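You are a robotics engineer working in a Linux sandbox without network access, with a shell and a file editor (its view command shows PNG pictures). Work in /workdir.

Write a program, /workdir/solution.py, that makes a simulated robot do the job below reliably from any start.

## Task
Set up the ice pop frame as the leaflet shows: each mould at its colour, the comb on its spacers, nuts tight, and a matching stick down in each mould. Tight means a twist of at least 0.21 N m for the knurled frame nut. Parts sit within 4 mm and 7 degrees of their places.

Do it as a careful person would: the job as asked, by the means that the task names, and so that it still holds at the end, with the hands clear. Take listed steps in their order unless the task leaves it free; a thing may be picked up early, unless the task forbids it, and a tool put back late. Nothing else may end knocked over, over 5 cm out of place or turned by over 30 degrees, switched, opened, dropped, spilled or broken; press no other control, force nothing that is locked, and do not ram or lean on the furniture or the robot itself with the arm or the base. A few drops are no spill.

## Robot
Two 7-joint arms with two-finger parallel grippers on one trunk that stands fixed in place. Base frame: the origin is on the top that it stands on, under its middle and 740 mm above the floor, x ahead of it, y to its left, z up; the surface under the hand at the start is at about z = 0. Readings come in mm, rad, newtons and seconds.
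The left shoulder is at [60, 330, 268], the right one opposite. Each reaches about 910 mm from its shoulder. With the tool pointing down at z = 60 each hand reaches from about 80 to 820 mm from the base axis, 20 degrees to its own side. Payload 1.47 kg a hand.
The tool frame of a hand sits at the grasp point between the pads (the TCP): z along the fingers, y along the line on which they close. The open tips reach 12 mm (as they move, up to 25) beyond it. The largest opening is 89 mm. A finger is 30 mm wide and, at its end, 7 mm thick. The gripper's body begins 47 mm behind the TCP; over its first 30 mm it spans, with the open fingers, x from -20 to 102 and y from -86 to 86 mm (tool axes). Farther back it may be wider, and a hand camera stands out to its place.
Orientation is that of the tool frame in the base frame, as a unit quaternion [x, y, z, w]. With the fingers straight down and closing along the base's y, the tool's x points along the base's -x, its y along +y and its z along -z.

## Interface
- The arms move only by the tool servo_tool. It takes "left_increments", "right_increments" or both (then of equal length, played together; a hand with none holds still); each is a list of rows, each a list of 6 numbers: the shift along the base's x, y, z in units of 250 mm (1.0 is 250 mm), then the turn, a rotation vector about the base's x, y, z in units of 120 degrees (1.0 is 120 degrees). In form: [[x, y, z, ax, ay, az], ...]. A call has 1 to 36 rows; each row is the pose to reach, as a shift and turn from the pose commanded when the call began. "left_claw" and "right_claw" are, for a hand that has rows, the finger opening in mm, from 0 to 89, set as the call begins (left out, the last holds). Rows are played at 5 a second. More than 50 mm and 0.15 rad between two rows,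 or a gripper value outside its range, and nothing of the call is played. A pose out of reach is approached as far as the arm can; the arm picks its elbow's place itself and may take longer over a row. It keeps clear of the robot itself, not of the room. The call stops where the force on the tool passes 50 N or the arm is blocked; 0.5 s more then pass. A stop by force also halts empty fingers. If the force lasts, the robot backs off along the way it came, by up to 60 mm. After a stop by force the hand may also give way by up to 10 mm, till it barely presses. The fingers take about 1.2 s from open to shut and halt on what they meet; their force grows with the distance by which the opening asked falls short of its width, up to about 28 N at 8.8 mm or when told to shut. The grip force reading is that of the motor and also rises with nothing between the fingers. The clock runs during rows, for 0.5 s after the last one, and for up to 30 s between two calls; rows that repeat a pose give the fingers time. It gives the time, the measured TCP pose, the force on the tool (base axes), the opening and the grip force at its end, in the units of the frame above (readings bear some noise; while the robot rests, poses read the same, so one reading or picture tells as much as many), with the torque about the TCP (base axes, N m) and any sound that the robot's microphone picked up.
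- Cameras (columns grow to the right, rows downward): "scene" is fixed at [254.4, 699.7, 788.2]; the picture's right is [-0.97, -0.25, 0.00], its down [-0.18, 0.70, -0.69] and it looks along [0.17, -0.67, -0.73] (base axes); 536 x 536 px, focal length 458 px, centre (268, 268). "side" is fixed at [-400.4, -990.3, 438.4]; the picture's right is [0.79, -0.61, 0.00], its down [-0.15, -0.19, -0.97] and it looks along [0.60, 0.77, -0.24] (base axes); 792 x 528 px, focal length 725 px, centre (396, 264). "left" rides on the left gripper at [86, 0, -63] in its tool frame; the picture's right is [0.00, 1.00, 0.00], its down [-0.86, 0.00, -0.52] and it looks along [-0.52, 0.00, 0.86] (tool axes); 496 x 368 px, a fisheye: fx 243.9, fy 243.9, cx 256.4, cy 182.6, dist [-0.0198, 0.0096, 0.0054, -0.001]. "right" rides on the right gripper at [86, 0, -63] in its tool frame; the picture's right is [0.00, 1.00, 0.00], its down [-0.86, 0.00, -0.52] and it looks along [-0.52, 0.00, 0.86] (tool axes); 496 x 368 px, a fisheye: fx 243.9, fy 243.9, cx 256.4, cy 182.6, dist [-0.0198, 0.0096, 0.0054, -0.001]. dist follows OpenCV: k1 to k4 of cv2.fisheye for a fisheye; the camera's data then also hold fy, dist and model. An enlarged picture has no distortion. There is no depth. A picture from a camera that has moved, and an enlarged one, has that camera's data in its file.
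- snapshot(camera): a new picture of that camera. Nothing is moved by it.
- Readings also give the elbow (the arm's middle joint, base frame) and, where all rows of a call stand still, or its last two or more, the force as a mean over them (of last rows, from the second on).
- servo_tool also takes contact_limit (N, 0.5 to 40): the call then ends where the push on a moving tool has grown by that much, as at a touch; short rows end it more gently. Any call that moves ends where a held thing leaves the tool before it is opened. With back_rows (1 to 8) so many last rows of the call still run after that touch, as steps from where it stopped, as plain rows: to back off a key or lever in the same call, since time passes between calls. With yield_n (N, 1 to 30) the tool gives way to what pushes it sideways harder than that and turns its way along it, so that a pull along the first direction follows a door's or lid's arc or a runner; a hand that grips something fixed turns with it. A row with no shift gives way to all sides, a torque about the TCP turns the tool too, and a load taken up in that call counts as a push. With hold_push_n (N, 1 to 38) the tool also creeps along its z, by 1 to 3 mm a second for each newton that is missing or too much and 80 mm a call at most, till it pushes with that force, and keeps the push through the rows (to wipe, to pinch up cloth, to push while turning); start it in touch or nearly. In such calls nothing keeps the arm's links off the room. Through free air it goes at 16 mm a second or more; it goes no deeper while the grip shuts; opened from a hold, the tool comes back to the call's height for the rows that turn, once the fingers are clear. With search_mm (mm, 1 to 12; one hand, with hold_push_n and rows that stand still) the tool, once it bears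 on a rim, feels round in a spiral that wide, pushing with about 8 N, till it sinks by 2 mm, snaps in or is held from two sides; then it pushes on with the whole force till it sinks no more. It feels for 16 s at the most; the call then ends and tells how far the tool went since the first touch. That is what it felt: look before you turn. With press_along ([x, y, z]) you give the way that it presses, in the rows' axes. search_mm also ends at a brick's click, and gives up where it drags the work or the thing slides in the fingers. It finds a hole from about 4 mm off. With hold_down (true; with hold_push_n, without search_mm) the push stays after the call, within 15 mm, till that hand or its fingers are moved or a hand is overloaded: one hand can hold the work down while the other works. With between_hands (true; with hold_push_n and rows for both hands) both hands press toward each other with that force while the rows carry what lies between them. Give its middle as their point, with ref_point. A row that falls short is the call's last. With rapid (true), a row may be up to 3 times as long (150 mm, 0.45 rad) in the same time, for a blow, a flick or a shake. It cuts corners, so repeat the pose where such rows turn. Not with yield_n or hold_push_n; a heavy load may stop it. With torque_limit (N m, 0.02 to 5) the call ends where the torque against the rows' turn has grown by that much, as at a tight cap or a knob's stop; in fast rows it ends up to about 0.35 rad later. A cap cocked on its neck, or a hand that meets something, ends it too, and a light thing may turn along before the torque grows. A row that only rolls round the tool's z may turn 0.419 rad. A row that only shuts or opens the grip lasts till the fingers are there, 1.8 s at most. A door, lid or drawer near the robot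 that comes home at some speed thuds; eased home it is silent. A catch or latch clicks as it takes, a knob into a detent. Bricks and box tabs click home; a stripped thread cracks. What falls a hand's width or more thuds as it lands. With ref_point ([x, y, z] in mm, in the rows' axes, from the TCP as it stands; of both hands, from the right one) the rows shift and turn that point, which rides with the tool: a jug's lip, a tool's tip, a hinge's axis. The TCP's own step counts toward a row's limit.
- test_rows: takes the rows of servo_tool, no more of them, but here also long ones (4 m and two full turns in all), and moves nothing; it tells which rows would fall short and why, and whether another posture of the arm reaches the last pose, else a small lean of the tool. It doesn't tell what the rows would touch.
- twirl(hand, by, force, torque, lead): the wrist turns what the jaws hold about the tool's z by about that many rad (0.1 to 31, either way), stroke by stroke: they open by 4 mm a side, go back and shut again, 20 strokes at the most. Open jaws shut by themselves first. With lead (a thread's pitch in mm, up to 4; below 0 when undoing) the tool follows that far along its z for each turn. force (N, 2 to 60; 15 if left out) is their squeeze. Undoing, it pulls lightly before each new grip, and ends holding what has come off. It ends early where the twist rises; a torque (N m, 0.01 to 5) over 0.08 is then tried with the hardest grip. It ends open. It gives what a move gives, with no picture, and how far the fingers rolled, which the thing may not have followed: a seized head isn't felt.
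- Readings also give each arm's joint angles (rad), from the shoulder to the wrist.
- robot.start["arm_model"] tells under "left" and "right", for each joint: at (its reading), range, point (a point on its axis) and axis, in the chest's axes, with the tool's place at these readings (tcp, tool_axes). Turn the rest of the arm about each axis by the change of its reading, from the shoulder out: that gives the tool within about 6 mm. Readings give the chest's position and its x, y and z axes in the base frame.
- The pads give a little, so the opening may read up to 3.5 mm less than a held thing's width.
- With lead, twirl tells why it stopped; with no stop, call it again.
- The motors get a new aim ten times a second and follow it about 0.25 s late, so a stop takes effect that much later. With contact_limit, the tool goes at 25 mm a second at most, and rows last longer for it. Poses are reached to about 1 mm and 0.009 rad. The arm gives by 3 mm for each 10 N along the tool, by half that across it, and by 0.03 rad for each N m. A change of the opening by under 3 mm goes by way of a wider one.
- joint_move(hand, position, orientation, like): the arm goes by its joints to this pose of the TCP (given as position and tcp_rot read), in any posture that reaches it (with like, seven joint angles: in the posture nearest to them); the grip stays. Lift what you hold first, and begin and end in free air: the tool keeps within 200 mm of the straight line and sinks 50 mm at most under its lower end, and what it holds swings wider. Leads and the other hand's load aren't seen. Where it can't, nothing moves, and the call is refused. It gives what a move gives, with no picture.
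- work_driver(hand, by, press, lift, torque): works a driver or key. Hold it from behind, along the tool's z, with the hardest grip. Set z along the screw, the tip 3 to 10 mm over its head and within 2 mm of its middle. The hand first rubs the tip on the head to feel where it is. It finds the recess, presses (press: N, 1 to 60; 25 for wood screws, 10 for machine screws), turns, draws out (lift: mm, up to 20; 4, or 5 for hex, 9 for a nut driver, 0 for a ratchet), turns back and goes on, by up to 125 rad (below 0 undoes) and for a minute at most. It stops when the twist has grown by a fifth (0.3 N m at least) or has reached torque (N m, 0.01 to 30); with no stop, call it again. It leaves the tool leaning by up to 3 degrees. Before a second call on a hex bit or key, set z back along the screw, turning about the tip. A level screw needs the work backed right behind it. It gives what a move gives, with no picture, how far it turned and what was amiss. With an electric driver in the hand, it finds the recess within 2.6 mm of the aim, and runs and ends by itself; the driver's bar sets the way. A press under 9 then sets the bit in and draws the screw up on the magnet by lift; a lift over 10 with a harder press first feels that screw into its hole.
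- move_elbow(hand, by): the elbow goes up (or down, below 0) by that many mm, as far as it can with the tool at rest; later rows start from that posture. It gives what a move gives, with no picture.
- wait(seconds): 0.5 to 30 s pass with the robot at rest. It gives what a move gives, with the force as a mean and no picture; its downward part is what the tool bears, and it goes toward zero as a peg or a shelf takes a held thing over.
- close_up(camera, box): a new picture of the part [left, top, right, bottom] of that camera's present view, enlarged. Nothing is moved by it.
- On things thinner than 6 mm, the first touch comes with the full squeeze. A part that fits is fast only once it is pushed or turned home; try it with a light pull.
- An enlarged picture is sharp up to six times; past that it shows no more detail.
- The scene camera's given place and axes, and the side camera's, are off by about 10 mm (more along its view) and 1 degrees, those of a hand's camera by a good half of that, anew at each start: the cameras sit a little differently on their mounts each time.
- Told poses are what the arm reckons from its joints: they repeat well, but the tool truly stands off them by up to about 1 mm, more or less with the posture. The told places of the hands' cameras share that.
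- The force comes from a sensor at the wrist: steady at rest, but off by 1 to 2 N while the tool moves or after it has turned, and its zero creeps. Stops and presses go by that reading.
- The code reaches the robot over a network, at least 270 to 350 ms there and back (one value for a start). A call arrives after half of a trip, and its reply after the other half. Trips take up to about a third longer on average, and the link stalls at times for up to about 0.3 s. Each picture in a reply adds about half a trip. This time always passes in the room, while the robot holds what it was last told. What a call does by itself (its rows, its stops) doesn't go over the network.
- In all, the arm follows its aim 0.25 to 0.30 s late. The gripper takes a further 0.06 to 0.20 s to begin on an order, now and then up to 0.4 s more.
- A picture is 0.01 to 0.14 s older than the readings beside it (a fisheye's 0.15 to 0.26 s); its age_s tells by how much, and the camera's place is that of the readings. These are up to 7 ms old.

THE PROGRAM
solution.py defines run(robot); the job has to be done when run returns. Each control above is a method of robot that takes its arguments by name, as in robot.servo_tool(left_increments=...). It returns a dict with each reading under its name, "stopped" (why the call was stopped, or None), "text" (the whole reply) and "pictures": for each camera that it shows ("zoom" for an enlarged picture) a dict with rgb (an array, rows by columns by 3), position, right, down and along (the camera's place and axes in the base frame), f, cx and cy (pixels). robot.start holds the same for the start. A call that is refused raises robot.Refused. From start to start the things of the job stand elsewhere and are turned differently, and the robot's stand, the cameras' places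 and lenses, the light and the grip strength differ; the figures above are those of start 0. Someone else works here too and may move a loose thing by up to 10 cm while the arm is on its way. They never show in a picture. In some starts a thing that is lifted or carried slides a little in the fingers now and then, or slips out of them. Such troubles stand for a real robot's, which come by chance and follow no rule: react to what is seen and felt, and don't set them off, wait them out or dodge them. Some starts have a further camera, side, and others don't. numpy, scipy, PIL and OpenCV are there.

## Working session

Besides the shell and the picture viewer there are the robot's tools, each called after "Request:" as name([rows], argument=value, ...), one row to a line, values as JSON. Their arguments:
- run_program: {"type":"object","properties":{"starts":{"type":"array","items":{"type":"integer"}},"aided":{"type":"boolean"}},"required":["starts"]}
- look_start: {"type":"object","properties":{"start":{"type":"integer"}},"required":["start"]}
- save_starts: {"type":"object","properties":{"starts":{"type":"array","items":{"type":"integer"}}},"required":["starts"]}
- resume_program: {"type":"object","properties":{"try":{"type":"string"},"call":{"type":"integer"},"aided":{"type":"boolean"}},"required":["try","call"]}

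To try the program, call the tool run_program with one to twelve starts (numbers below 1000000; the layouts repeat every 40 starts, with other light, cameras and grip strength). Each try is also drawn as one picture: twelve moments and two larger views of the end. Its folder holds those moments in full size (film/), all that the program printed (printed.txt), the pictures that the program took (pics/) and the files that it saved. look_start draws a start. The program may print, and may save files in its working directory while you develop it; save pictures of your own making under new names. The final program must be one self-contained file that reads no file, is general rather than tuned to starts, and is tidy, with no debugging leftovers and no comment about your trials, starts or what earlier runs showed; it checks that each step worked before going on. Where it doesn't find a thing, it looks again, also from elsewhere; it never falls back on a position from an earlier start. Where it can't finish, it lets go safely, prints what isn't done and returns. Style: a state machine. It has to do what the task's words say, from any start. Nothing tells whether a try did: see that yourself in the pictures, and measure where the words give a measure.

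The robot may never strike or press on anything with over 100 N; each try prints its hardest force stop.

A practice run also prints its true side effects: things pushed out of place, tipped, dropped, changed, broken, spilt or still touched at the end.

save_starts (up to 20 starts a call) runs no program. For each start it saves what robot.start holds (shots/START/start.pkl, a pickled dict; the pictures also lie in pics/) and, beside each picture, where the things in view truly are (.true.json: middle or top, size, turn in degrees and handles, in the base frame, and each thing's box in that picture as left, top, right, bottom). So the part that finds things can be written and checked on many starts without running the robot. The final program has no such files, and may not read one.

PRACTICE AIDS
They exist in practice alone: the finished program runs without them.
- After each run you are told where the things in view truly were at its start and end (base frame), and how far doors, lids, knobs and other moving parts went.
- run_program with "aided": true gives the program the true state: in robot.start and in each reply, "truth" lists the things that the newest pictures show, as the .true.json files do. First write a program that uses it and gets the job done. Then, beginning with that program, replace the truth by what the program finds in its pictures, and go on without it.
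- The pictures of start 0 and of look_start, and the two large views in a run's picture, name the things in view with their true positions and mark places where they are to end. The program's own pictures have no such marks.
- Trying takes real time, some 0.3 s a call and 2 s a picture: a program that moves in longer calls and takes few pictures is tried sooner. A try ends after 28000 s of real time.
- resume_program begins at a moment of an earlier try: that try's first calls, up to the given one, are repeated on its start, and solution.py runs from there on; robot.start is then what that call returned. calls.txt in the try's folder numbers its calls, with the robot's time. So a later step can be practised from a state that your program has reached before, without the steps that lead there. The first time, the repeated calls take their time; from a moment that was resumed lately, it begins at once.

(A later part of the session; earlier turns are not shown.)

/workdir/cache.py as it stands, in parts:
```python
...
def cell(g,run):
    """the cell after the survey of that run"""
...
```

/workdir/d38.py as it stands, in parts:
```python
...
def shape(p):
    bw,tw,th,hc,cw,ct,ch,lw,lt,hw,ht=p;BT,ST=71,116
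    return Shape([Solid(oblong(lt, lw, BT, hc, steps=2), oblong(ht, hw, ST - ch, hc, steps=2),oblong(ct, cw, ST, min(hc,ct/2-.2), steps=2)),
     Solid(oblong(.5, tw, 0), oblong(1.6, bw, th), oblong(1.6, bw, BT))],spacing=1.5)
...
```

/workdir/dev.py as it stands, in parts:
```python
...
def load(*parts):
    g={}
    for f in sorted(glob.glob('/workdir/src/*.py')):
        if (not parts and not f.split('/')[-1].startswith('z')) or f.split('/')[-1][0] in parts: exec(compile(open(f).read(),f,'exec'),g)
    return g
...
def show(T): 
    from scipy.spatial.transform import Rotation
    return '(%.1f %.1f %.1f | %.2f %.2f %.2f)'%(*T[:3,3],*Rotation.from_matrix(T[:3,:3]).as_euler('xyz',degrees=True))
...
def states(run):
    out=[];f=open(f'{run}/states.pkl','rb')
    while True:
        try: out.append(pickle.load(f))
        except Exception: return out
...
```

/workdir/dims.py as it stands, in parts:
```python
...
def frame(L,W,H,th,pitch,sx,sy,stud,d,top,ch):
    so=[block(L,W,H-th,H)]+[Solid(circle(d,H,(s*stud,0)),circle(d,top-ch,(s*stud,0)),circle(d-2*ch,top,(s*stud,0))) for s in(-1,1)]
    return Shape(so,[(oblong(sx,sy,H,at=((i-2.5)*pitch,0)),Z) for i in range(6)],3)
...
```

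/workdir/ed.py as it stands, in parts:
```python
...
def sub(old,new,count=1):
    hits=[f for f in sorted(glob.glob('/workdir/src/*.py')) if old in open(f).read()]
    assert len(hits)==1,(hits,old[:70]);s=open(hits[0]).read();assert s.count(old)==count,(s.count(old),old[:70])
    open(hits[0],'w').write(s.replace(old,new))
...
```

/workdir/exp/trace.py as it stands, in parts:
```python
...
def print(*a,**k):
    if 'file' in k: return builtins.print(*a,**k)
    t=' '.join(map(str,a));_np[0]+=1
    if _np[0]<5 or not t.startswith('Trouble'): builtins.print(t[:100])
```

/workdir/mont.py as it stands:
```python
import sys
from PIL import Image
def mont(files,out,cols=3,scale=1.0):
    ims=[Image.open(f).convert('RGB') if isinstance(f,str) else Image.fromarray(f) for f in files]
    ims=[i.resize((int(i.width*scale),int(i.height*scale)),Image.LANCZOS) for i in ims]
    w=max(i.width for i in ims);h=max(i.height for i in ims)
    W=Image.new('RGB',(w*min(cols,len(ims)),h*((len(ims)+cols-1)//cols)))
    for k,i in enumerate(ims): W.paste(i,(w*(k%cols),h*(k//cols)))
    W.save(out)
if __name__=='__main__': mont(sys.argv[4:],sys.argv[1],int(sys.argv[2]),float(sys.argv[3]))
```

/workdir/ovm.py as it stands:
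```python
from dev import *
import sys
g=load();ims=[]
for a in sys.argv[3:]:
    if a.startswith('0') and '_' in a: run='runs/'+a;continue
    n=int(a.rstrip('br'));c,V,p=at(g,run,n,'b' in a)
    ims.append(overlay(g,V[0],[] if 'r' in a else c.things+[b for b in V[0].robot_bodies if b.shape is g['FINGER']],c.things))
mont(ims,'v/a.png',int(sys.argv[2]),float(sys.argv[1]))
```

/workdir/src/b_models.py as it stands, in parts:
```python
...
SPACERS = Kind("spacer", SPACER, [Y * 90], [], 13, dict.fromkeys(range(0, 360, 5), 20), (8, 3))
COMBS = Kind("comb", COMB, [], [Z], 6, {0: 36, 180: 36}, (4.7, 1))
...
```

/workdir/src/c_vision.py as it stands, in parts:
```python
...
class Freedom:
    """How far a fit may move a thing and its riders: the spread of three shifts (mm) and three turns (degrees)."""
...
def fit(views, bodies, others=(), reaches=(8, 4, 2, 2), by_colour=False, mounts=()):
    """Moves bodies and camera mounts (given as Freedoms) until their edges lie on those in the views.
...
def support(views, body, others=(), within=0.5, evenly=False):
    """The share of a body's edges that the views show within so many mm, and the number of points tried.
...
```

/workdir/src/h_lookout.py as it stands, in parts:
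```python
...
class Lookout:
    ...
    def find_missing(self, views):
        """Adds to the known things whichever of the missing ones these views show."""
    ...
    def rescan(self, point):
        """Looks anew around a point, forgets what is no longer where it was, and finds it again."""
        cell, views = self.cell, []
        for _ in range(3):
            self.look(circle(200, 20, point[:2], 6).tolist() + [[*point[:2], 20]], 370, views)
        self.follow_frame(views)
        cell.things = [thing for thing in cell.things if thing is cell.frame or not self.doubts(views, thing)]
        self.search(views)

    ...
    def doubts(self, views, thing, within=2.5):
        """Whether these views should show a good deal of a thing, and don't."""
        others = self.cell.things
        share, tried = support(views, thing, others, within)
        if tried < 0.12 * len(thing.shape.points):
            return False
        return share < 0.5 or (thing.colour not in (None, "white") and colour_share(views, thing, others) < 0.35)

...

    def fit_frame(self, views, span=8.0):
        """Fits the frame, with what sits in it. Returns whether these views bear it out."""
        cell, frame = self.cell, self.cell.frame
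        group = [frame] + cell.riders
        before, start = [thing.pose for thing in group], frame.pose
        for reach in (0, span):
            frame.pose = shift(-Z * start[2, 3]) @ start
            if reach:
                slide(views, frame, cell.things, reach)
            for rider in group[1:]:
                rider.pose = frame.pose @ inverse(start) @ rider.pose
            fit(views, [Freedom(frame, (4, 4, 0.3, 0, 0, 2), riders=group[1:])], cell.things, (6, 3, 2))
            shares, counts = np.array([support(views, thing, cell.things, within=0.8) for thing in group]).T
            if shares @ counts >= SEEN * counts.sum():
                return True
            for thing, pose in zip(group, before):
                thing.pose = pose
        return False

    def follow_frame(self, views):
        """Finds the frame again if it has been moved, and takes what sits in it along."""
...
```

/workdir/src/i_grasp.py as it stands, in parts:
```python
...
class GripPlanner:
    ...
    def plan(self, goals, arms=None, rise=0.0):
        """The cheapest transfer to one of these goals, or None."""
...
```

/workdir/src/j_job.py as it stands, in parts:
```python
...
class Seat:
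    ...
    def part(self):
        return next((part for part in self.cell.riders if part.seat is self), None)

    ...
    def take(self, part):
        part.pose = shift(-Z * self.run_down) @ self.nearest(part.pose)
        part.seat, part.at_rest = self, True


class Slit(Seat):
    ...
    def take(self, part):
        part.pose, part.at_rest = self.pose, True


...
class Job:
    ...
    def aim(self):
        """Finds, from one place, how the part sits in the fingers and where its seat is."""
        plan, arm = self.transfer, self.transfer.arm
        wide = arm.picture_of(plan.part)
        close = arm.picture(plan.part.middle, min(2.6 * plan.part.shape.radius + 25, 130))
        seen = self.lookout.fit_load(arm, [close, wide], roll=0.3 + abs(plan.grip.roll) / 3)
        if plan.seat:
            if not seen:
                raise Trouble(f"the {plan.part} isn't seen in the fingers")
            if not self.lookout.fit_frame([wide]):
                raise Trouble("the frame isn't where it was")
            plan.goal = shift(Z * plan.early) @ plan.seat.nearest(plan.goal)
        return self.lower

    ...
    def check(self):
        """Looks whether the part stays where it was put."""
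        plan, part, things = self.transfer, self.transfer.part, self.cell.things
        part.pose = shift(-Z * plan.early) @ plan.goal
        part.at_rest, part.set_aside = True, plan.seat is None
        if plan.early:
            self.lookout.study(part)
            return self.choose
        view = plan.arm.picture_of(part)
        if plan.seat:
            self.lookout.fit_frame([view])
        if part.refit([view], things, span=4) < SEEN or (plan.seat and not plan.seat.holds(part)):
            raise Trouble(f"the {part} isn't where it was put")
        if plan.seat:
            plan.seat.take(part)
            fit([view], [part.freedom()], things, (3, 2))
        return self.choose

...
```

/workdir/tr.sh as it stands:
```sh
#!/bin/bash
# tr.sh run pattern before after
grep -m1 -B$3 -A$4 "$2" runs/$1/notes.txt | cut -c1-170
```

```bash
cd /workdir && for r in runs/03[189]_* runs/040_*; do awk -v r=$r '/== blue comb.*-> blue comb at/{f=1;s=r} f&&/ load | frame | lower /{s=s " ## " $3 " " $4 " " $5 " " $6 " " $7; if($3=="frame") s=s " n" $NF} f&&/ feel /{s=s " FEEL"} f&&/refit blue/{c++; if(c>1){print s; f=0;c=0}}' $r/notes.txt; done | sed 's/runs\///; s/True//g' | cut -c1-230
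```

```text
031_start100 ## load [1.0 0.5 1.1|-0.1 0.0 ## frame  [-0.2 -1.3 0.5|0.0 n183 ## lower [-0.2 -0.2 -1.0|0.1 0.1 ## frame  [0.1 1.1 -0.5|-0.0 n314
031_start105 ## load [-2.1 0.4 -0.1|-0.2 -0.2 ## frame  [-0.8 -0.4 0.6|-0.0 n186 ## lower [0.7 0.6 -0.2|0.2 -0.1 ## frame  [0.8 0.6 -0.4|-0.0 n331
031_start106 ## load [0.1 0.3 0.1|-0.2 -0.2 ## frame  [-0.2 0.9 -0.1|0.0 n183 ## lower [0.2 0.7 27.6|0.2 -0.1 FEEL ## lower [0.0 0.0 -0.6|0.0 0.0 ## frame  [-0.2 -0.8 -0.2|0.0 n321
031_start147 ## load [0.2 -0.6 0.3|0.2 0.0 ## frame  [-0.3 0.3 0.2|0.0 n194 ## lower [-0.1 -0.1 -0.4|0.0 0.1 ## frame  [0.0 -0.4 -0.4|0.0 n276
031_start69 ## load [0.1 0.3 0.2|-0.3 0.2 ## frame  [-0.1 -1.7 0.3|-0.0 n185 ## lower [0.1 0.3 26.6|-0.5 -0.1 FEEL ## lower [-0.2 0.1 19.3|0.2 0.1 FEEL ## lower [-0.3 0.1 -0.4|0.1 -0.1 ## frame  [-0.1 1.3 -0.1|-0.0 n315
031_start70 ## load [0.2 -0.2 0.4|-0.0 -0.3 ## frame  [0.4 0.5 0.3|-0.0 n182 ## lower [-0.5 -0.3 -0.5|-0.2 -0.1 ## frame  [-0.2 -0.8 -0.3|0.0 n332
031_start71 ## load [0.2 -0.7 0.3|0.2 -0.1 ## frame  [0.0 0.0 -0.1|0.0 n0 ## lower [0.0 -0.7 27.2|-0.1 0.1 FEEL ## lower [-0.1 0.0 -0.2|0.0 0.0 ## frame  [-0.7 -1.1 0.5|0.0 n335
031_start74 ## load [-0.9 0.2 4.8|-0.2 -0.0 ## frame  [-0.4 -0.7 0.3|0.0 n184 ## lower [0.3 0.3 -0.7|0.2 0.1 ## frame  [0.1 0.9 -0.3|-0.0 n334
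031_start75 ## load [0.0 0.0 0.1|-0.2 -0.1 ## frame  [-0.0 -1.0 0.3|0.0 n189 ## lower [-0.3 -0.1 -0.3|0.1 0.2 ## frame  [-0.0 0.8 -0.4|-0.0 n332
031_start78 ## load [0.2 0.3 0.3|0.1 0.1 ## frame  [-0.3 0.2 0.7|0.0 n199 ## lower [-0.0 -0.8 -0.1|-0.2 -0.1 ## frame  [-0.1 -0.4 -0.4|-0.0 n320
031_start88 ## load [0.8 0.5 0.9|0.0 0.1 ## frame  [0.9 0.5 0.0|0.0 n179 ## lower [-0.5 0.1 -0.1|-0.2 0.1 ## frame  [-0.3 -0.7 -0.2|0.0 n336
031_start93 ## load [-0.1 0.5 -0.1|-0.0 0.1 ## frame  [0.1 -0.7 0.8|-0.0 n179 ## lower [-0.1 0.2 -0.3|0.1 -0.0 ## frame  [-0.0 0.8 -0.6|-0.0 n324
038_start203 ## frame  [-0.0 0.1 0.4|0.0 n1559
038_start203 ## load [-0.6 -0.4 1.3|0.1 -0.1 ## frame  [0.2 1.2 -0.2|-0.0 n179 ## lower [0.2 1.7 26.8|0.0 -0.2 FEEL ## lower [-0.1 -0.0 -1.4|-0.1 -0.1 ## frame  [-0.3 -2.4 -0.1|0.0 n285
038_start206 ## load [-0.1 -0.3 -0.1|-0.1 0.1 ## frame  [0.2 1.1 0.3|0.0 n178 ## lower [0.6 -1.1 -0.2|0.1 0.1 ## frame  [0.1 -1.5 -0.4|0.0 n325
038_start214
038_start215 ## load [0.2 0.7 2.9|-0.1 -0.3 ## frame  [-1.1 -0.5 0.2|-0.0 n183 ## lower [-0.5 0.1 -0.2|0.3 0.3 ## frame  [0.2 1.0 -0.1|-0.0 n327
038_start216 ## load [0.6 0.0 0.6|0.0 -0.2 ## frame  [-0.1 0.2 0.4|0.0 n186 ## lower [-0.1 -0.1 -0.5|-0.2 -0.1 ## frame  [0.0 -1.2 -0.2|0.0 n347
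038_start217
038_start218 ## load [0.3 -1.3 0.4|0.1 0.4 ## frame  [-0.8 1.9 0.3|0.0 n178 ## lower [0.1 -0.7 0.7|-0.1 -0.3 ## frame  [0.4 -2.2 -0.4|0.0 n320
038_start219 ## load [0.0 -0.1 0.2|0.1 -0.2 ## frame  [0.6 -0.2 0.5|0.0 n177 ## lower [-0.0 -0.4 -0.5|0.0 0.0 ## frame  [-0.1 0.1 -0.1|-0.0 n318
038_start221 ## load [0.2 -0.2 0.2|-0.2 0.3 ## frame  [0.4 0.2 0.4|0.0 n182 ## lower [0.3 -0.2 0.3|0.4 -0.2 ## frame  [-0.8 -0.6 -0.0|0.0 n316
038_start222 ## load [0.1 0.2 0.2|-0.1 -0.2 ## frame  [1.2 -0.1 0.1|0.0 n180 ## lower [0.0 0.0 -0.3|-0.0 0.0 ## frame  [0.2 1.1 -0.1|-0.0 n338
038_start223 ## load [-0.6 -0.8 0.9|0.2 0.2 ## frame  [-0.7 0.5 0.4|-0.0 n94 ## lower [-0.2 -0.0 -0.6|0.1 -0.1 ## frame  [0.2 -0.6 0.2|0.0 n320
038_start224 ## load [0.5 -0.1 0.6|-0.1 -0.1 ## frame  [0.6 -0.1 0.7|-0.0 n171 ## lower [-0.0 0.0 -0.5|0.1 -0.0 ## frame  [0.0 0.1 -0.1|-0.0 n348
039_start228 ## load [-0.3 0.4 -0.3|-0.0 -0.1 ## frame  [-0.1 -0.8 0.4|-0.0 n181 ## lower [-0.2 0.8 11.2|0.0 -0.1 FEEL ## lower [-0.1 0.0 -0.4|0.1 0.1 ## frame  [0.3 1.2 -0.2|-0.0 n300
039_start232 ## load [0.2 -0.8 2.9|0.1 0.1 ## frame  [-0.1 1.4 0.4|-0.0 n192 ## lower [-0.2 -0.6 -0.6|-0.0 -0.1 ## frame  [-0.0 -1.7 -0.3|0.0 n333
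039_start233
039_start236 ## load [-0.7 -0.3 -0.7|0.1 0.1 ## frame  [0.7 1.1 0.2|0.0 n181 ## lower [0.0 -0.6 28.1|-0.2 -0.0 FEEL ## lower [-0.1 0.1 0.7|0.0 0.0 ## frame  [-1.4 -0.9 -0.2|0.0 n318
039_start237 ## load [0.1 0.2 0.3|0.0 -0.2 ## frame  [0.2 -3.0 0.5|-0.0 n171 ## lower [0.2 0.2 27.6|-0.3 -0.0 FEEL ## lower [0.1 -0.1 -0.6|0.0 0.0 ## frame  [-0.7 2.6 -0.4|-0.0 n317
039_start239 ## load [-1.7 -0.2 3.0|-0.3 -0.4 ## frame  [0.5 -0.5 0.4|-0.0 n186 ## lower [-0.4 1.3 -3.1|0.2 0.2 ## frame  [-0.2 0.5 -0.7|-0.0 n330
039_start240 ## load [-0.2 -0.2 3.2|0.2 -0.1 ## frame  [1.2 -0.2 1.0|0.0 n180 ## lower [-1.1 0.0 -0.3|0.0 0.1 ## frame  [-0.1 -0.6 -0.3|0.0 n337
039_start241 ## load [-0.6 -0.6 2.8|0.1 -0.0 ## frame  [-0.3 0.4 0.5|0.0 n191 ## lower [0.3 -0.3 -0.5|0.0 0.0 ## frame  [0.6 -0.3 -0.1|0.0 n340
039_start242
039_start245 ## load [0.7 0.4 0.8|0.0 -0.0 ## frame  [0.7 -0.2 -0.4|-0.0 n188 ## lower [-0.5 -0.0 -1.0|0.1 0.2 ## frame  [-0.5 -0.2 -0.0|0.0 n314
039_start247 ## load [0.3 0.7 0.3|0.1 0.4 ## frame  [0.6 -1.1 1.3|-0.0 n178 ## lower [-0.4 0.2 -0.7|-0.2 0.2 ## frame  [0.0 0.9 -0.5|-0.0 n312
039_start249 ## load [0.1 -0.9 0.2|0.1 0.1 ## frame  [-0.0 2.5 0.6|0.0 n174 ## lower [0.6 0.7 27.7|0.2 -0.1 FEEL ## lower [0.1 0.0 -0.5|0.0 0.0 ## frame  [0.4 -3.1 -0.4|0.0 n334
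040_start244 ## load [0.1 -0.2 0.1|-0.1 -0.0 ## frame  [-0.3 1.2 0.3|0.0 n113 ## lower [0.0 -1.0 -0.0|0.0 -0.0 ## frame  [0.3 -1.4 0.3|-0.0 n313
040_start250 ## load [-0.2 -0.2 -0.0|-0.2 -0.2 ## frame  [0.7 1.9 0.6|-0.0 n180 ## lower [0.5 0.5 27.9|0.1 0.2 FEEL ## lower [-0.1 0.1 -0.4|0.0 0.0 ## frame  [-0.3 -2.5 -0.5|-0.0 n343
040_start251 ## load [-0.1 0.6 -0.1|-0.1 0.0 ## frame  [0.2 -1.6 0.8|-0.0 n186 ## lower [-0.5 -0.2 27.6|-0.1 0.0 FEEL ## lower [-0.1 0.0 -0.3|0.0 0.0 ## frame  [0.0 1.9 -0.4|-0.0 n314
040_start252
040_start253 ## load [0.8 0.9 0.9|-0.0 0.3 ## frame  [0.1 2.0 0.2|0.0 n177 ## lower [-0.1 1.0 27.2|0.1 0.0 FEEL ## lower [0.0 -0.2 -1.3|0.0 0.0 ## frame  [0.2 -2.0 -0.5|-0.0 n318
040_start260 ## load [-0.2 0.4 -0.1|-0.1 0.1 ## frame  [-0.4 4.5 0.4|-0.0 n183 ## lower [-0.3 0.1 27.6|0.0 0.2 FEEL ## lower [-0.2 -0.2 -0.6|0.0 0.0 ## frame  [0.6 -4.3 -0.1|-0.0 n328
040_start265 ## load [1.1 -0.6 1.1|-0.1 0.1 ## frame  [-0.9 -0.6 0.2|-0.0 n190 ## lower [0.0 0.0 -0.8|0.0 0.3 ## frame  [1.0 0.5 -0.2|-0.0 n318
040_start266 ## load [0.1 -0.6 0.2|-0.0 -0.0 ## frame  [0.5 -0.2 -0.2|0.0 n181 ## lower [-0.4 0.3 0.1|0.2 0.2 ## frame  [0.2 -0.1 -0.2|0.0 n320
040_start267 ## load [-0.1 -0.8 0.0|0.2 0.1 ## frame  [0.3 0.4 0.2|-0.0 n195 ## lower [-0.1 -0.9 -0.6|-0.1 -0.2 ## frame  [0.1 -0.3 -0.4|-0.0 n328
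040_start269 ## load [-0.8 -0.8 -0.8|-0.1 0.4 ## frame  [0.9 -0.0 0.1|0.0 n140 ## lower [0.3 -0.3 0.9|0.2 -0.1 ## frame  [0.3 -1.0 0.4|0.0 n311
040_start289 ## load [0.1 0.1 0.2|0.1 -0.1 ## frame  [0.1 -0.4 0.7|-0.0 n180 ## lower [0.1 0.2 -0.2|0.1 0.1 ## frame  [0.2 -0.3 0.4|0.0 n311
```

```bash
cd /workdir && cat ed.py && python3 - <<'EOF'
from ed import *
sub('''        self.follow_frame(views)
        cell.things = [thing for thing in cell.things if thing is cell.frame''','''        self.follow_frame(views)
        self.find_missing(views)
        cell.things = [thing for thing in cell.things if thing is cell.frame''')
sub('''        """Whether these views should show a good deal of a thing, and don't."""
        others = self.cell.things
        share, tried = support(views, thing, others, within)
        if tried < 0.12 * len(thing.shape.points):
''','''        """Whether these views should show a good deal of a thing, and don't. A spacer stays on its stud."""
        others = self.cell.things
        share, tried = support(views, thing, others, within)
        if tried < 0.12 * len(thing.shape.points) or (thing in self.cell.riders and thing.kind is SPACERS):
''')
sub('''    def fit_frame(self, views, span=8.0):
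        """Fits the frame, with what sits in it. Returns whether these views bear it out."""''','''    def fit_frame(self, views, ends_hidden=False):
        """Fits the frame, with what sits in it. Returns whether these views bear it out."""''')
sub('''        for reach in (0, span):
            frame.pose''','''        spread = 0 if ends_hidden else 4, 4, 0.3, 0, 0, 2
        for reach in (0, 8):
            frame.pose''')
sub('''            fit(views, [Freedom(frame, (4, 4, 0.3, 0, 0, 2), riders=group[1:])], cell.things, (6, 3, 2))''','''            fit(views, [Freedom(frame, spread, frame.pose, group[1:])], cell.things, (6, 3, 2))''')
sub('''            if not self.lookout.fit_frame([wide]):''','''            if not self.lookout.fit_frame([wide], ends_hidden=plan.part.kind is COMBS):''')
sub('''            self.lookout.fit_frame([view])
        if part.refit''','''            self.lookout.fit_frame([view])
            plan.seat.take(part)
        if part.refit''')
EOF
grep -n "fit_frame" src/*.py exp/*.py | cut -c1-160; ./tr.sh 040_start248 "TROUBLE" 6 30; grep -n "def riders" -A4 src/g_cell.py
```

```text
import glob
def sub(old,new,count=1):
    hits=[f for f in sorted(glob.glob('/workdir/src/*.py')) if old in open(f).read()]
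    assert len(hits)==1,(hits,old[:70]);s=open(hits[0]).read();assert s.count(old)==count,(s.count(old),old[:70])
    open(hits[0],'w').write(s.replace(old,new))
def span(a,b,new):
    hits=[f for f in sorted(glob.glob('/workdir/src/*.py')) if a in open(f).read()]
    assert len(hits)==1,(hits,a);s=open(hits[0]).read();assert s.count(a)==1,a
    i=s.index(a);j=len(s) if b is None else s.index(b,i+len(a));open(hits[0],'w').write(s[:i]+new+s[j:])
src/h_lookout.py:167:        self.fit_frame(views)
src/h_lookout.py:190:    def fit_frame(self, views, ends_hidden=False):
src/h_lookout.py:214:            if self.fit_frame(views):
src/j_job.py:257:            if not self.lookout.fit_frame([wide], ends_hidden=plan.part.kind is COMBS):
src/j_job.py:315:            self.lookout.fit_frame([view])
exp/trace.py:39:_wrap(Lookout,'fit_frame',_ff)
 67   135     frame True [-0.4 0.0 0.1|-0.0 0.0 -0.0] 0.97 469
 67   135     refit orange mould [-0.6 0.5 0.0|-0.0 -0.0 0.1] 1.02
 67   135 == orange mould (553.9 270.6 0.0|0.0 -0.0 -113.3) left w56/70 p0 r0 cost 1.8 -> orange mould at +24 mm cpu 0.1
 74   146     refit orange mould [0.4 -0.3 -0.0|-0.0 -0.0 0.1] 0.89
 76   152   grip 56.2 [-0.3 -0.2  0.4]
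 80   157 stopped servo_tool stopped in row 8 (left hand): the held thing left the tool; the commanded pose is now the measured one
 81   159 TROUBLE travel the orange mould slipped out of the fingers
 81   159 TROUBLE carry the orange mould slipped out of the fingers
 92   174     frame True [-0.0 -0.1 0.4|0.0 0.0 0.1] 0.86 1596
112   209   recover cpu 6.9
112   209 TROUBLE choose the orange mould can't be gripped as it seems to lie
121   227     frame True [0.2 0.5 -0.2|-0.0 -0.0 0.0] 0.95 3454
153   281   recover cpu 8.5
153   281 TROUBLE choose the orange mould can't be gripped as it seems to lie
162   299     frame True [-0.4 0.3 -0.2|0.0 -0.0 0.0] 0.93 3398
215   403   recover cpu 16.3
215   403 TROUBLE choose no orange mould is in sight
224   419     frame True [-0.2 -0.3 -0.0|0.0 0.0 -0.0] 0.93 3236
274   520   recover cpu 16.0
274   520 TROUBLE choose no orange mould is in sight
283   534     frame True [0.5 0.1 0.4|-0.0 -0.0 -0.0] 0.94 3440
332   627   recover cpu 15.3
332   627 TROUBLE choose no orange mould is in sight
341   640     frame True [-0.3 0.2 -0.3|0.0 0.0 -0.0] 0.86 3505
394   741   recover cpu 16.0
394   741 TROUBLE choose no orange mould is in sight
403   753     frame True [0.1 -0.6 0.3|0.0 -0.0 -0.0] 0.95 3168
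452   852   recover cpu 15.2
452   852 TROUBLE choose no orange mould is in sight
461   867     frame True [0.1 0.4 0.1|-0.0 -0.0 0.1] 0.93 3435
512   959   recover cpu 15.2
512   959 TROUBLE choose no orange mould is in sight
521   973     frame True [-0.3 -0.1 -0.4|0.0 0.0 -0.0] 0.88 3505
574  1076   recover cpu 15.2
574  1076 TROUBLE choose no orange mould is in sight
585  1095     frame True [0.3 -0.2 0.3|-0.0 0.0 0.0] 0.91 3102
633  1189   recover cpu 15.8
37:    def riders(self):
38-        """The parts that sit in the frame."""
39-        return [part for part in self.parts() if part.seat]
40-
41-    def table_points(self):
```

```bash
cd /workdir && grep close_up runs/040_start248/calls.txt | awk '$1>80 && $1<165{printf $1" "}'; echo; python3 - <<'EOF'
from dev import *
g=load();globals().update(g)
for st in states('runs/040_start248'):
    if 80<st[0]<170: print(st[0],st[1],[(show(p),r) for n,c,p,r,s in st[2] if c=='orange' and n=='MOULD' and not s], [show(p) for n,c,p,r,s in st[2] if n in('LEAFLET',)])
EOF
```

```text
86 89 92 95 100 103 106 109 112 115 118 121 124 127 130 133 136 141 144 147 153 156 159 162 
112 recover [('(591.8 232.9 21.4 | 84.70 0.00 45.11)', np.True_)] ['(503.5 -26.8 -0.0 | 0.00 -0.00 -77.61)']
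153 recover [('(592.0 233.2 21.4 | 84.70 0.00 44.56)', np.True_)] ['(503.5 -26.8 -0.0 | 0.00 -0.00 -77.61)']
```

```bash
cd /workdir && python3 ovm.py 0.55 3 040_start248 86 89 92 109 112 121
```

```text
(no output)
```

View /workdir/v/a.png

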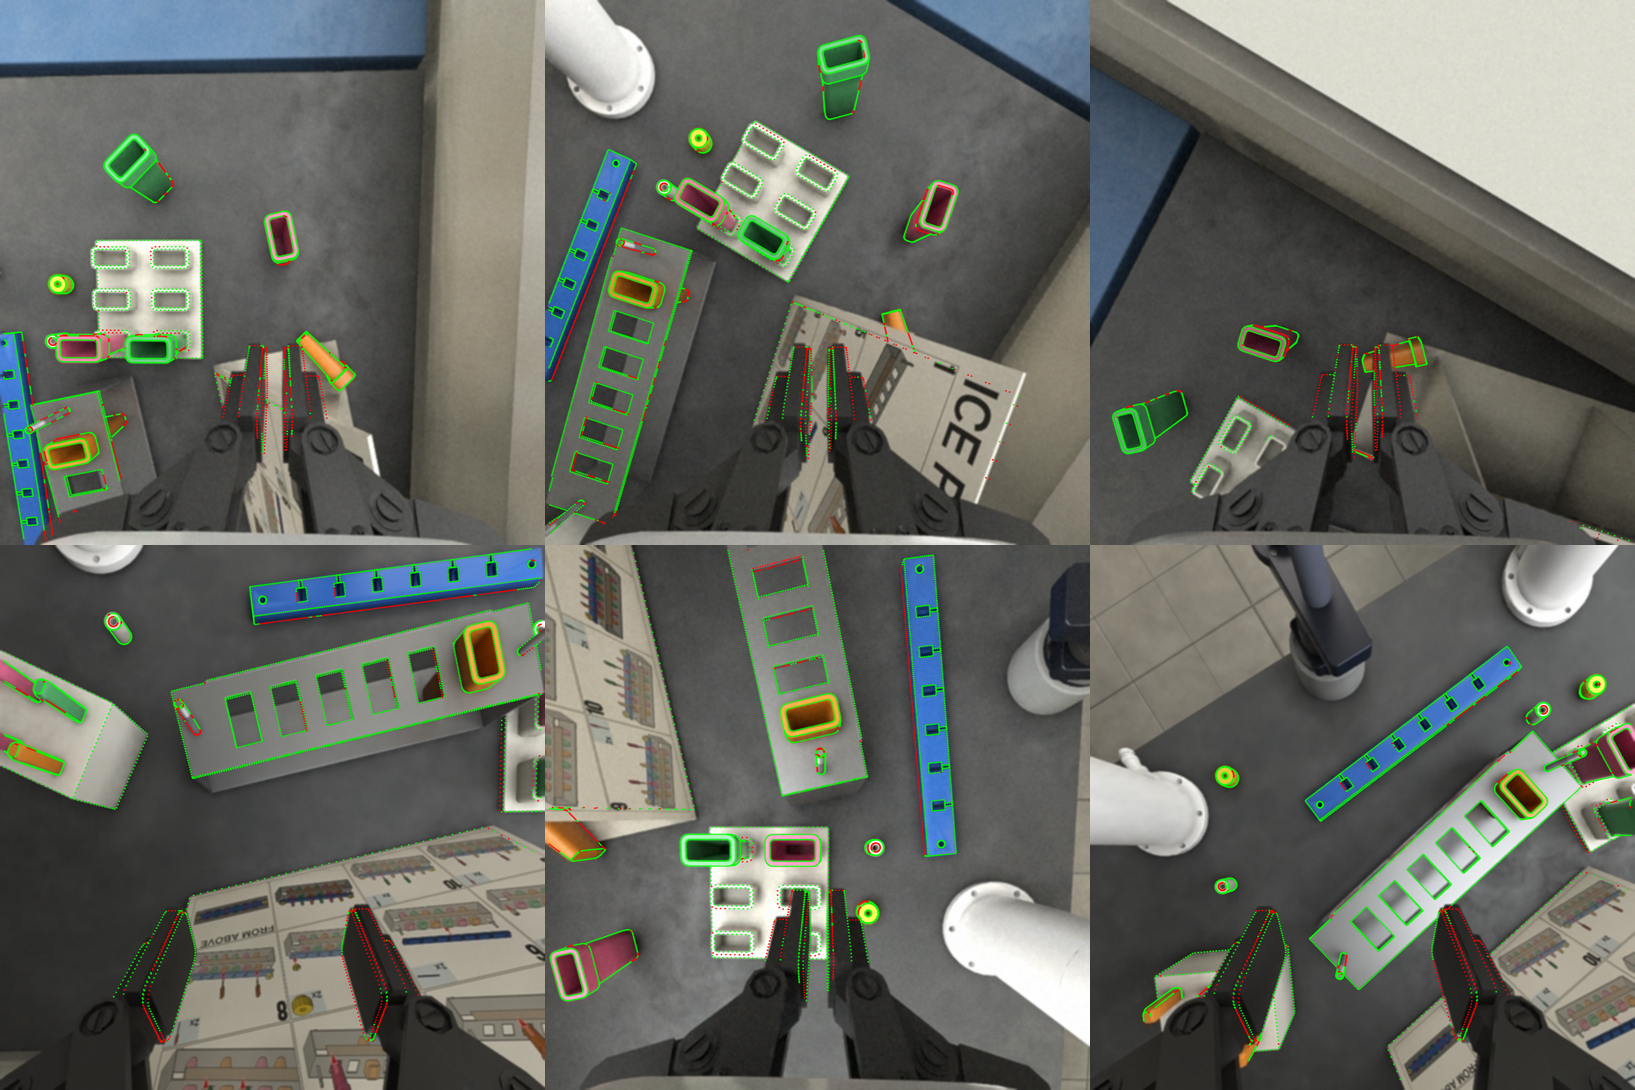

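```bash
cd /workdir && cat src/i_grasp.py
```

```text
# ---------------------------------------------------------------- planning grips

STROKE = 120 * DEG
HOVER, SLIDE = 18.0, 15.0


class Grip:
    """One way to hold a part: the tool's pose in the part's frame, as the fingers close and once they hold it.

    The hand may pitch about the line between its pads, stand aside of that line, or come in with a slight roll.
    """

    def __init__(self, kind, place, width, pitch, depth, play, aside, roll):
        self.width, self.opening = width, min(width + 2 * play, OPEN)
        self.pitch, self.roll = pitch, roll
        self.is_coaxial = pitch == aside == roll == 0 and place[2, 2] > 0.9
        on_line = place @ pointing_down(0, pitch * DEG)
        reach = [aside, 0, depth - tip_reach(width)]
        self.in_part = self.at_pick = on_line @ shift(reach)
        if roll:
            low_tip = [0, np.sign(roll) * (self.opening / 2 + 3.7), tip_reach(width)]
            self.at_pick = self.in_part @ about(low_tip, X * roll * DEG)
        self.standoff = 28 + min(45, depth - ((kind.shape.corners - place[:3, 3]) @ on_line[:3, 2]).min())
        self.cost = (4 * kind.depths.index(depth) + 2 * (width != kind.widths[0]) + 5 * (self.opening < width + 10)
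                     + 6 * (kind is COMBS and pitch != 0) + 8 * (aside != 0) + 0.7 * abs(roll))

    def backed_off(self, pose):
        return pose @ shift(-Z * self.standoff)


class Hook(Grip):
    """The lower corners of two leaning finger tips, set in neighbouring funnels of the comb to draw it to one side."""

    def __init__(self, x, side, lean, camera_up):
        self.width = self.opening = SLOTS[1] - SLOTS[0] - 7.3
        self.pitch, self.roll, self.standoff, self.side = camera_up * lean, 0, 35, side
        self.cost = abs(x) / 8 + abs(lean - 22) / 2
        rise = max(1.5, (4.7 - 11 * np.sin(lean * DEG)) / np.cos(lean * DEG))
        self.in_part = self.at_pick = (shift([x, 2.5 * side, COMB_TOP + rise])
                                       @ pointing_down(-side * camera_up * np.pi / 2, self.pitch * DEG)
                                       @ shift([10.5 * camera_up, 0, 4.5 - tip_reach(self.opening)]))

    def cost_along(self, way):
        return 3 * abs(way[0]) if way[1] * self.side > 0.2 else np.inf


class Rake(Grip):
    """The blade of a stick in a grip, set down behind a part to sweep it one way. It may slant to the side."""

    SLACK = 4.0

    def __init__(self, part, grip, way, slant):
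        self.width = self.opening = grip.width
        self.cost, self.way = 20 + abs(slant) / 10, way @ part.pose[:3, :3]
        back = part.bulk - apply(part.pose, part.shape.points)
        behind = (back[np.abs(back @ np.cross(Z, way)) < 9] @ way).max() + self.SLACK + 1
        stick = flat(*(part.bulk - behind * way)[:2], heading(way), 9) @ turn(X * slant * DEG) @ shift(Z * -5.8)
        self.in_part = self.at_pick = inverse(part.pose) @ stick @ grip.in_part
        self.stick = inverse(grip.in_part)
        self.blade = np.pad(apply(self.stick, STICK.points[::6]), ((0, 0), (0, 1)))

    def backed_off(self, pose):
        return pose @ shift(self.stick[:3, 2] * 70)

    def cost_along(self, way):
        return 0 if way @ self.way > 0.99 else np.inf


HOOKS = [Hook(*hook) for hook in itertools.product((0, -48, 48), (-1, 1), (22, 16, 12, 32), (1, -1))]


def ways_round(part):
    return circle(2, 0, steps=24) @ turn(Z * heading(part.pose[:3, 1]))[:3, :3].T


@functools.cache
def grips_of(kind):
    places = [(flat(0, 0, yaw * DEG, kind.grip_height), width) for yaw, width in kind.widths.items()]
    length = kind.shape.high[2]
    if length < OPEN:
        places += [(shift(Z * length / 2) @ turn(X * side * np.pi / 2), length) for side in (-1, 1)]
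    holds = list(itertools.product(places, range(-180, 180, 10)))
    variants = [(7, 0, 0), (3.5, 0, 0)]
    if kind is MOULDS:
        variants += [(3.5, 0, side * roll) for side in (-1, 1) for roll in (5, 10)]
        at_foot = [(flat(0, 0, yaw * DEG, 22), width - 10) for yaw, width in kind.widths.items()]
        holds += itertools.product(at_foot, [side * pitch for side in (-1, 1) for pitch in range(80, 160, 10)])
    else:
        variants += [(3.5, side * 9, 0) for side in (-1, 1)]
    return [Grip(kind, *place, pitch, depth, *variant)
            for (place, pitch), depth, variant in itertools.product(holds, kind.depths, variants)]


class Transfer:
    """A plan to take a part by a grip and set it down at a goal, which is its seat or a place on the way.

    A borrowed stick first goes on an errand: a transfer in which it rakes another part.
    """

    def __init__(self, arm, part, grip, goal, cost, seat=None):
        self.arm, self.part, self.grip, self.goal, self.cost, self.seat = arm, part, grip, goal, cost, seat
        self.errand, self.failures = None, 0

    @property
    def pick(self):
        return self.part.pose @ self.grip.at_pick

    @property
    def place(self):
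        return self.goal @ inverse(self.arm.load_in_tool)

    @property
    def short(self):
        return self.part.pose[2, 3] - self.goal[2, 3]

    @property
    def depth(self):
        return self.seat.depth - self.early if self.seat else 0.0

    @property
    def early(self):
        """How far above its seat the part is let go, to slide home by itself."""
        return SLIDE * max(0, round((self.goal - self.seat.pose)[2, 3] / SLIDE)) if self.seat else 0.0


def cheapest(plans):
    return min((plan for plan in plans if plan and plan.cost < np.inf), key=lambda plan: plan.cost, default=None)


def lean_cost(down):
    """A cost for a tool whose z has this downward part."""
    lean = np.arccos(np.clip(down, -1, 1))
    return np.where(lean < 75 * DEG, 5 * lean + 5 * lean ** 2, np.inf)


def lean_costs(kind, pose, goal):
    """For each grip of a kind, what it costs to take a part from this pose and what to set it down at that goal."""
    grips = grips_of(kind)
    return (lean_cost(-np.array([grip.at_pick[:3, 2] for grip in grips]) @ pose[2, :3]) + [grip.cost for grip in grips],
            lean_cost(-np.array([grip.in_part[:3, 2] for grip in grips]) @ goal[2, :3]))


class GripPlanner:
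    """Weighs the ways of taking one part and setting it down. Poses at which an arm has failed are shunned."""

    def __init__(self, cell, part, shunned, *left_out):
        self.cell, self.part, self.shunned = cell, part, shunned
        self.space, self.blade_space = cell.space(part, *left_out), cell.space(part, *cell.trunk)
        spins = range(0, 360, 60) if part.kind.is_round and tilt_of(part.pose) > 3 else [0]
        self.rests = [rest @ turn(Z * spin * DEG) for rest in part.kind.rests for spin in spins
                      if part.kind is not STICKS or tilt_of(rest)]
        self.lift = self.space.way_out(part.balls())[2] if part.kind is STICKS and tilt_of(part.pose) < 1 else 0.0
        self.known = {}

    def tightness(self, arm, grip, pose, rise=0.0):
        """A cost for how little room the arm has at this pose, on its way out, and so far above; endless for none."""
        key = arm.hand, grip.opening, rise, np.int32(np.rint(100 * pose)).tobytes()
            self.known[key] = self.weigh(arm, grip, pose, rise)

    def weigh(self, arm, grip, pose, rise):
        balls = hand_balls(grip.opening)
        stages = [(0, balls), (0, hand_balls(grip.width)), (12, balls), (25, balls)]
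        if any(self.space.gap(move_balls(pose @ shift(-Z * back), hand), 5) < 1 for back, hand in stages):
            return np.inf
        if isinstance(grip, Rake) and self.blade_space.gap(move_balls(pose, grip.blade), 5) < 1.5:
            return np.inf
        gap = np.inf
        for place in [shift(Z * 8) @ pose, grip.backed_off(pose)] + [shift(Z * rise) @ pose] * bool(rise):
            joints = arm.linkage.posture(place)
            gap = -np.inf if joints is None else min(gap, arm.gap(self.space, joints, balls))
            if gap < 1:
                return np.inf
        hand = move_balls(pose, balls)
        to_trunk = ball_gaps(hand, self.cell.trunk_balls).min()
        to_other = ball_gaps(hand, arm.other.linkage.column()[-1:]).min()
        failures = sum(20 if norm(turn_between(pose, at)) < 0.3 else 6
                       for other, at in self.shunned if arm is other and norm((pose - at)[:3, 3]) < 25)
        return np.square(max(0, 9 - gap) / 2) + max(0, 40 - to_trunk) / 3 + max(0, 110 - to_other) / 12 + failures

    def best_goal(self, arm, grip, pick, goals, rise=0.0, limit=np.inf):
        """The cheapest of these goals (each a cost and a pose) for a part that is held by this grip."""
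        lean = lean_cost(-goals[0][1][2, :3] @ grip.in_part[:3, 2])
        options = [(cost + lean + 0.4 * arm.effort(goal @ grip.in_part, pick), goal)
                   for cost, goal in goals if cost + lean < limit]
        best = limit, None
        for cost, goal in sorted(options, key=lambda option: option[0]):
            if cost >= best[0]:
                break
            cost += self.tightness(arm, grip, goal @ grip.in_part, rise)
            best = min(best, (cost, goal), key=lambda option: option[0])
        return best

    def plan(self, goals, arms=None, rise=0.0):
        """The cheapest transfer to one of these goals, or None."""
        if not goals:
            return None
        grips = grips_of(self.part.kind)
        now, later = lean_costs(self.part.kind, self.part.pose, goals[0][1])
        later += min(cost for cost, _ in goals)
        best, limit = None, np.inf
        for k, arm in itertools.product(np.argsort(now + later), arms or self.cell.arms):
            if now[k] + later[k] >= limit - 1:
                break
            pick = self.part.pose @ grips[k].at_pick
            cost = now[k] + 0.4 * arm.effort(pick)
            if cost + later[k] < limit:
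                cost += self.tightness(arm, grips[k], pick, self.lift)
            if cost + later[k] < limit:
                rest, goal = self.best_goal(arm, grips[k], pick, goals, rise, limit - cost)
                if goal is not None:
                    limit = cost + rest
                    best = Transfer(arm, self.part, grips[k], goal, limit)
        return best

    def handiest(self, point):
        """The arm that reaches a point best: the nearer one, unless it is hemmed in."""
        return min(self.cell.arms, key=lambda arm: norm(arm.linkage.shoulder - point)
                   - 3 * min(self.space.box_gaps(arm.linkage.shoulder[None], slice(None)).min(), 265))

    def free_places(self, arms, toward, rest):
        """Goals on open parts of the table that these arms reach, on the way toward a point."""
        cell, part = self.cell, self.part
        steps = [np.arange(90 - side / 2, side / 2 - 90, 20.0) for side in TABLE_SIZE]
        points = apply(cell.table.pose, [[x, y, 3] for x, y in itertools.product(*steps)])
        room = np.minimum(self.space.box_gaps(points, slice(-1)).min(0),
                          ball_gaps(np.pad(points, ((0, 0), (0, 1))), self.space.balls) - 40)
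        costs = np.square(np.maximum(0, 85 - room) / 14) + (norm(points - part.middle) + norm(points - toward)) / 130
        for arm in arms:
            costs += np.square(np.maximum(0, np.abs(norm((points - arm.linkage.shoulder)[:, :2]) - 430) - 170) / 25)
        costs[room < 38] = np.inf
        lowest = apply(rest, part.shape.corners)[:, 2].min()
        lying = shift(-apply(rest, part.shape.middle) * [1, 1, 0] - Z * lowest) @ rest
        goals = []
        while costs.min() < np.inf and len(goals) < 140:
            point = points[costs.argmin()]
            poses = [flat(*point[:2], yaw * DEG) @ lying for yaw in range(0, 360, 30)]
            goals += [(costs.min(), pose) for pose in poses
                      if self.space.gap(move_balls(pose, shape_balls(part.shape)), floor=False) > 12]
            costs[norm(points - point) < 90] = np.inf
        return goals

    def with_next_step(self, goals, seat):
        """These goals for a lying part, each with the added cost of taking it from there into its seat."""
        grips, lying, ways = grips_of(self.part.kind), goals[0][1], []
        now, later = lean_costs(self.part.kind, lying, seat.pose)
        for k, arm in itertools.product(np.argsort(now + later)[:np.sum(now + later < np.inf)], self.cell.arms):
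            if len(ways) < 8 and Space([]).gap(move_balls(lying @ grips[k].at_pick, hand_balls(grips[k].width))) > 1:
                cost = now[k] + self.best_goal(arm, grips[k], arm.pose, seat.goals(), seat.depth + HOVER)[0]
                ways += [(cost, arm, grips[k])] * int(cost < np.inf)
        least = min([cost for cost, _, _ in ways], default=0)
        return [(cost + min([45] + [more - least + self.tightness(arm, grip, goal @ grip.at_pick) for more, arm, grip in ways]),
                 goal) for cost, goal in goals]

    def plan_into(self, seat):
        plan = self.plan_twirl() if self.part.seat is seat else self.plan(seat.goals(), rise=seat.depth + HOVER)
        if plan:
            plan.seat = seat
        return plan

    def plan_twirl(self):
        """A grip along a nut's axis with room for the wrist's strokes, or None."""
        part, plans = self.part, []
        for arm, grip in itertools.product(self.cell.arms, grips_of(part.kind)):
            pose = part.pose @ grip.in_part
            joints = arm.linkage.posture(pose @ turn(Z * STROKE / 2)) if grip.is_coaxial and not grip.cost else None
            if joints is not None and abs(joints[6]) < 1.5:
                room = [self.tightness(arm, grip, pose @ turn(Z * angle)) for angle in np.linspace(0, STROKE, 5)]
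                plans.append(Transfer(arm, part, grip, part.pose, max(room) + joints[6] ** 2 + 0.4 * arm.effort(pose)))
        return cheapest(plans)

    def place_aside(self, arm, grip):
        """An open place on the table for a part that is already held; aslant, if the hand can't lay it flat."""
        for rest in self.rests + [turn(axis * 55 * DEG) for axis in (X, -X, Y, -Y)]:
            goals = self.free_places([arm], self.part.middle, rest)
            if goals and (goal := self.best_goal(arm, grip, arm.pose, goals)[1]) is not None:
                return goal
        raise NoWay(f"there is no place to set the {self.part} down")

    def plan_aside(self, seat=None):
        """A transfer to an open place on the table, on the way to a seat, in the best rest that can be reached."""
        toward = seat.pose[:3, 3] if seat else self.part.middle
        for rest in self.rests:
            plans = []
            for arm in self.cell.arms:
                goals = self.free_places({arm, self.handiest(toward)}, toward, rest)
                plans.append(self.plan(self.with_next_step(goals, seat) if goals and seat and tilt_of(rest) else goals, [arm]))
            if any(plans):
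                return cheapest(plans)
        return None

    def plan_room(self):
        """A transfer that makes room to grip the part: it draws the part out, or takes a neighbour away."""
        plans = (GripPlanner(self.cell, other, self.shunned).plan_aside() for other in self.blockers())
        drag = self.plan_drag(HOOKS, self.cell.arms) if self.part.kind is COMBS else self.plan_rake()
        return cheapest([drag, next(filter(None, plans), None)])

    def blockers(self):
        """The loose parts that have to go before this one can be taken; none if that wouldn't help."""
        cell, part = self.cell, self.part
        near = sorted((other for other in cell.parts() if other is not part and not other.seat),
                      key=lambda other: Space([other]).gap(part.balls(), 300, floor=False))
        for count in (1, 2, 4, 8):
            if plan := GripPlanner(cell, part, self.shunned, *near[:count]).plan([(0, part.pose)]):
                hand = np.vstack([move_balls(plan.pick @ shift(-Z * back), hand_balls(plan.grip.opening))
                                  for back in (0, 15, 30)])
                return [other for other in near[:count] if Space([other]).gap(hand, floor=False) < 9]
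        return []

    def drag_goals(self):
        """Places near the part that it can slide to and where a hand has room to grip it, each with a cost."""
        part, goals = self.part, []
        costs = lean_costs(part.kind, part.pose, part.pose)[0]
        grips = [(cost, grip) for cost, grip in zip(costs - costs.min(), grips_of(part.kind))
                 if cost < 14 and grip.opening < grip.width + 10]
        hands = [(cost - 5, move_balls(part.pose @ grip.at_pick, hand_balls(grip.opening)))
                 for cost, grip in grips[::1 + 2 * (len(grips) // 150)]]
        least = min(0, self.space.gap(part.balls(), floor=False) - 1)
        for way in np.pad(ways_round(part), ((0, 0), (0, 1))):
            for far in (12, 18, 24, 32, 42, 54, 70, 90, 120, 150, 180):
                gap = self.space.gap(part.balls() + far * way, floor=False)
                if gap < least:
                    break
                room = max(self.space.gap(hand + far * way, floor=False) - cost / 2 for cost, hand in hands)
                if room > 2:
                    goals.append((far / 10 + max(0, 12 - room) + max(0, 12 - gap), shift(far * way[:3]) @ part.pose))
        return sorted(goals, key=lambda goal: goal[0])

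    def plan_drag(self, holds, arms):
        """A transfer that draws the part by one of these holds along the table to where it can be gripped, or None."""
        part, best, limit = self.part, None, np.inf
        for hold, arm in itertools.product(sorted(holds, key=lambda hold: hold.cost), arms):
            for cost, goal in itertools.takewhile(lambda option: hold.cost + option[0] < limit, self.drag_goals):
                way = (goal - part.pose)[:3, 3]
                cost += hold.cost + hold.cost_along(unit(way) @ part.pose[:3, :3])
                for share, weight in ((0, 1), (1, 1), (1 / 3, 0.2), (2 / 3, 0.2)):
                    if cost < limit:
                        cost += weight * self.tightness(arm, hold, shift(share * way) @ part.pose @ hold.in_part)
                if cost < limit:
                    best, limit = Transfer(arm, part, hold, goal, cost), cost - 1
        return best

    def plan_rake(self):
        """A transfer that borrows a stick, from its holder or else from the frame, to rake the part out, or None."""
        cell, part, plans = self.cell, self.part, []
        lenders = [(GripPlanner(cell, stick, self.shunned), stick.seat or Slit(stick)) for stick in cell.parts(STICKS)
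                   if stick.at_rest and tilt_of(stick.pose) < 0.1 and part.heights.max() < 60]
        for arm, grip in itertools.product(cell.arms, grips_of(STICKS)):
            loans = (Transfer(arm, lender.part, grip, lender.part.pose, 40 * bool(lender.part.seat)
                              + lender.tightness(arm, grip, lender.part.pose @ grip.at_pick, seat.depth + HOVER), seat)
                     for lender, seat in lenders if grip.is_coaxial and grip.cost < 3)
            if loan := cheapest(loans):
                rakes = [Rake(part, grip, way, slant) for way in ways_round(part) for slant in range(-60, 61, 15)]
                loan.errand = self.plan_drag(rakes, [arm])
                loan.cost += loan.errand.cost if loan.errand else np.inf
                plans.append(loan)
        return cheapest(plans)
```

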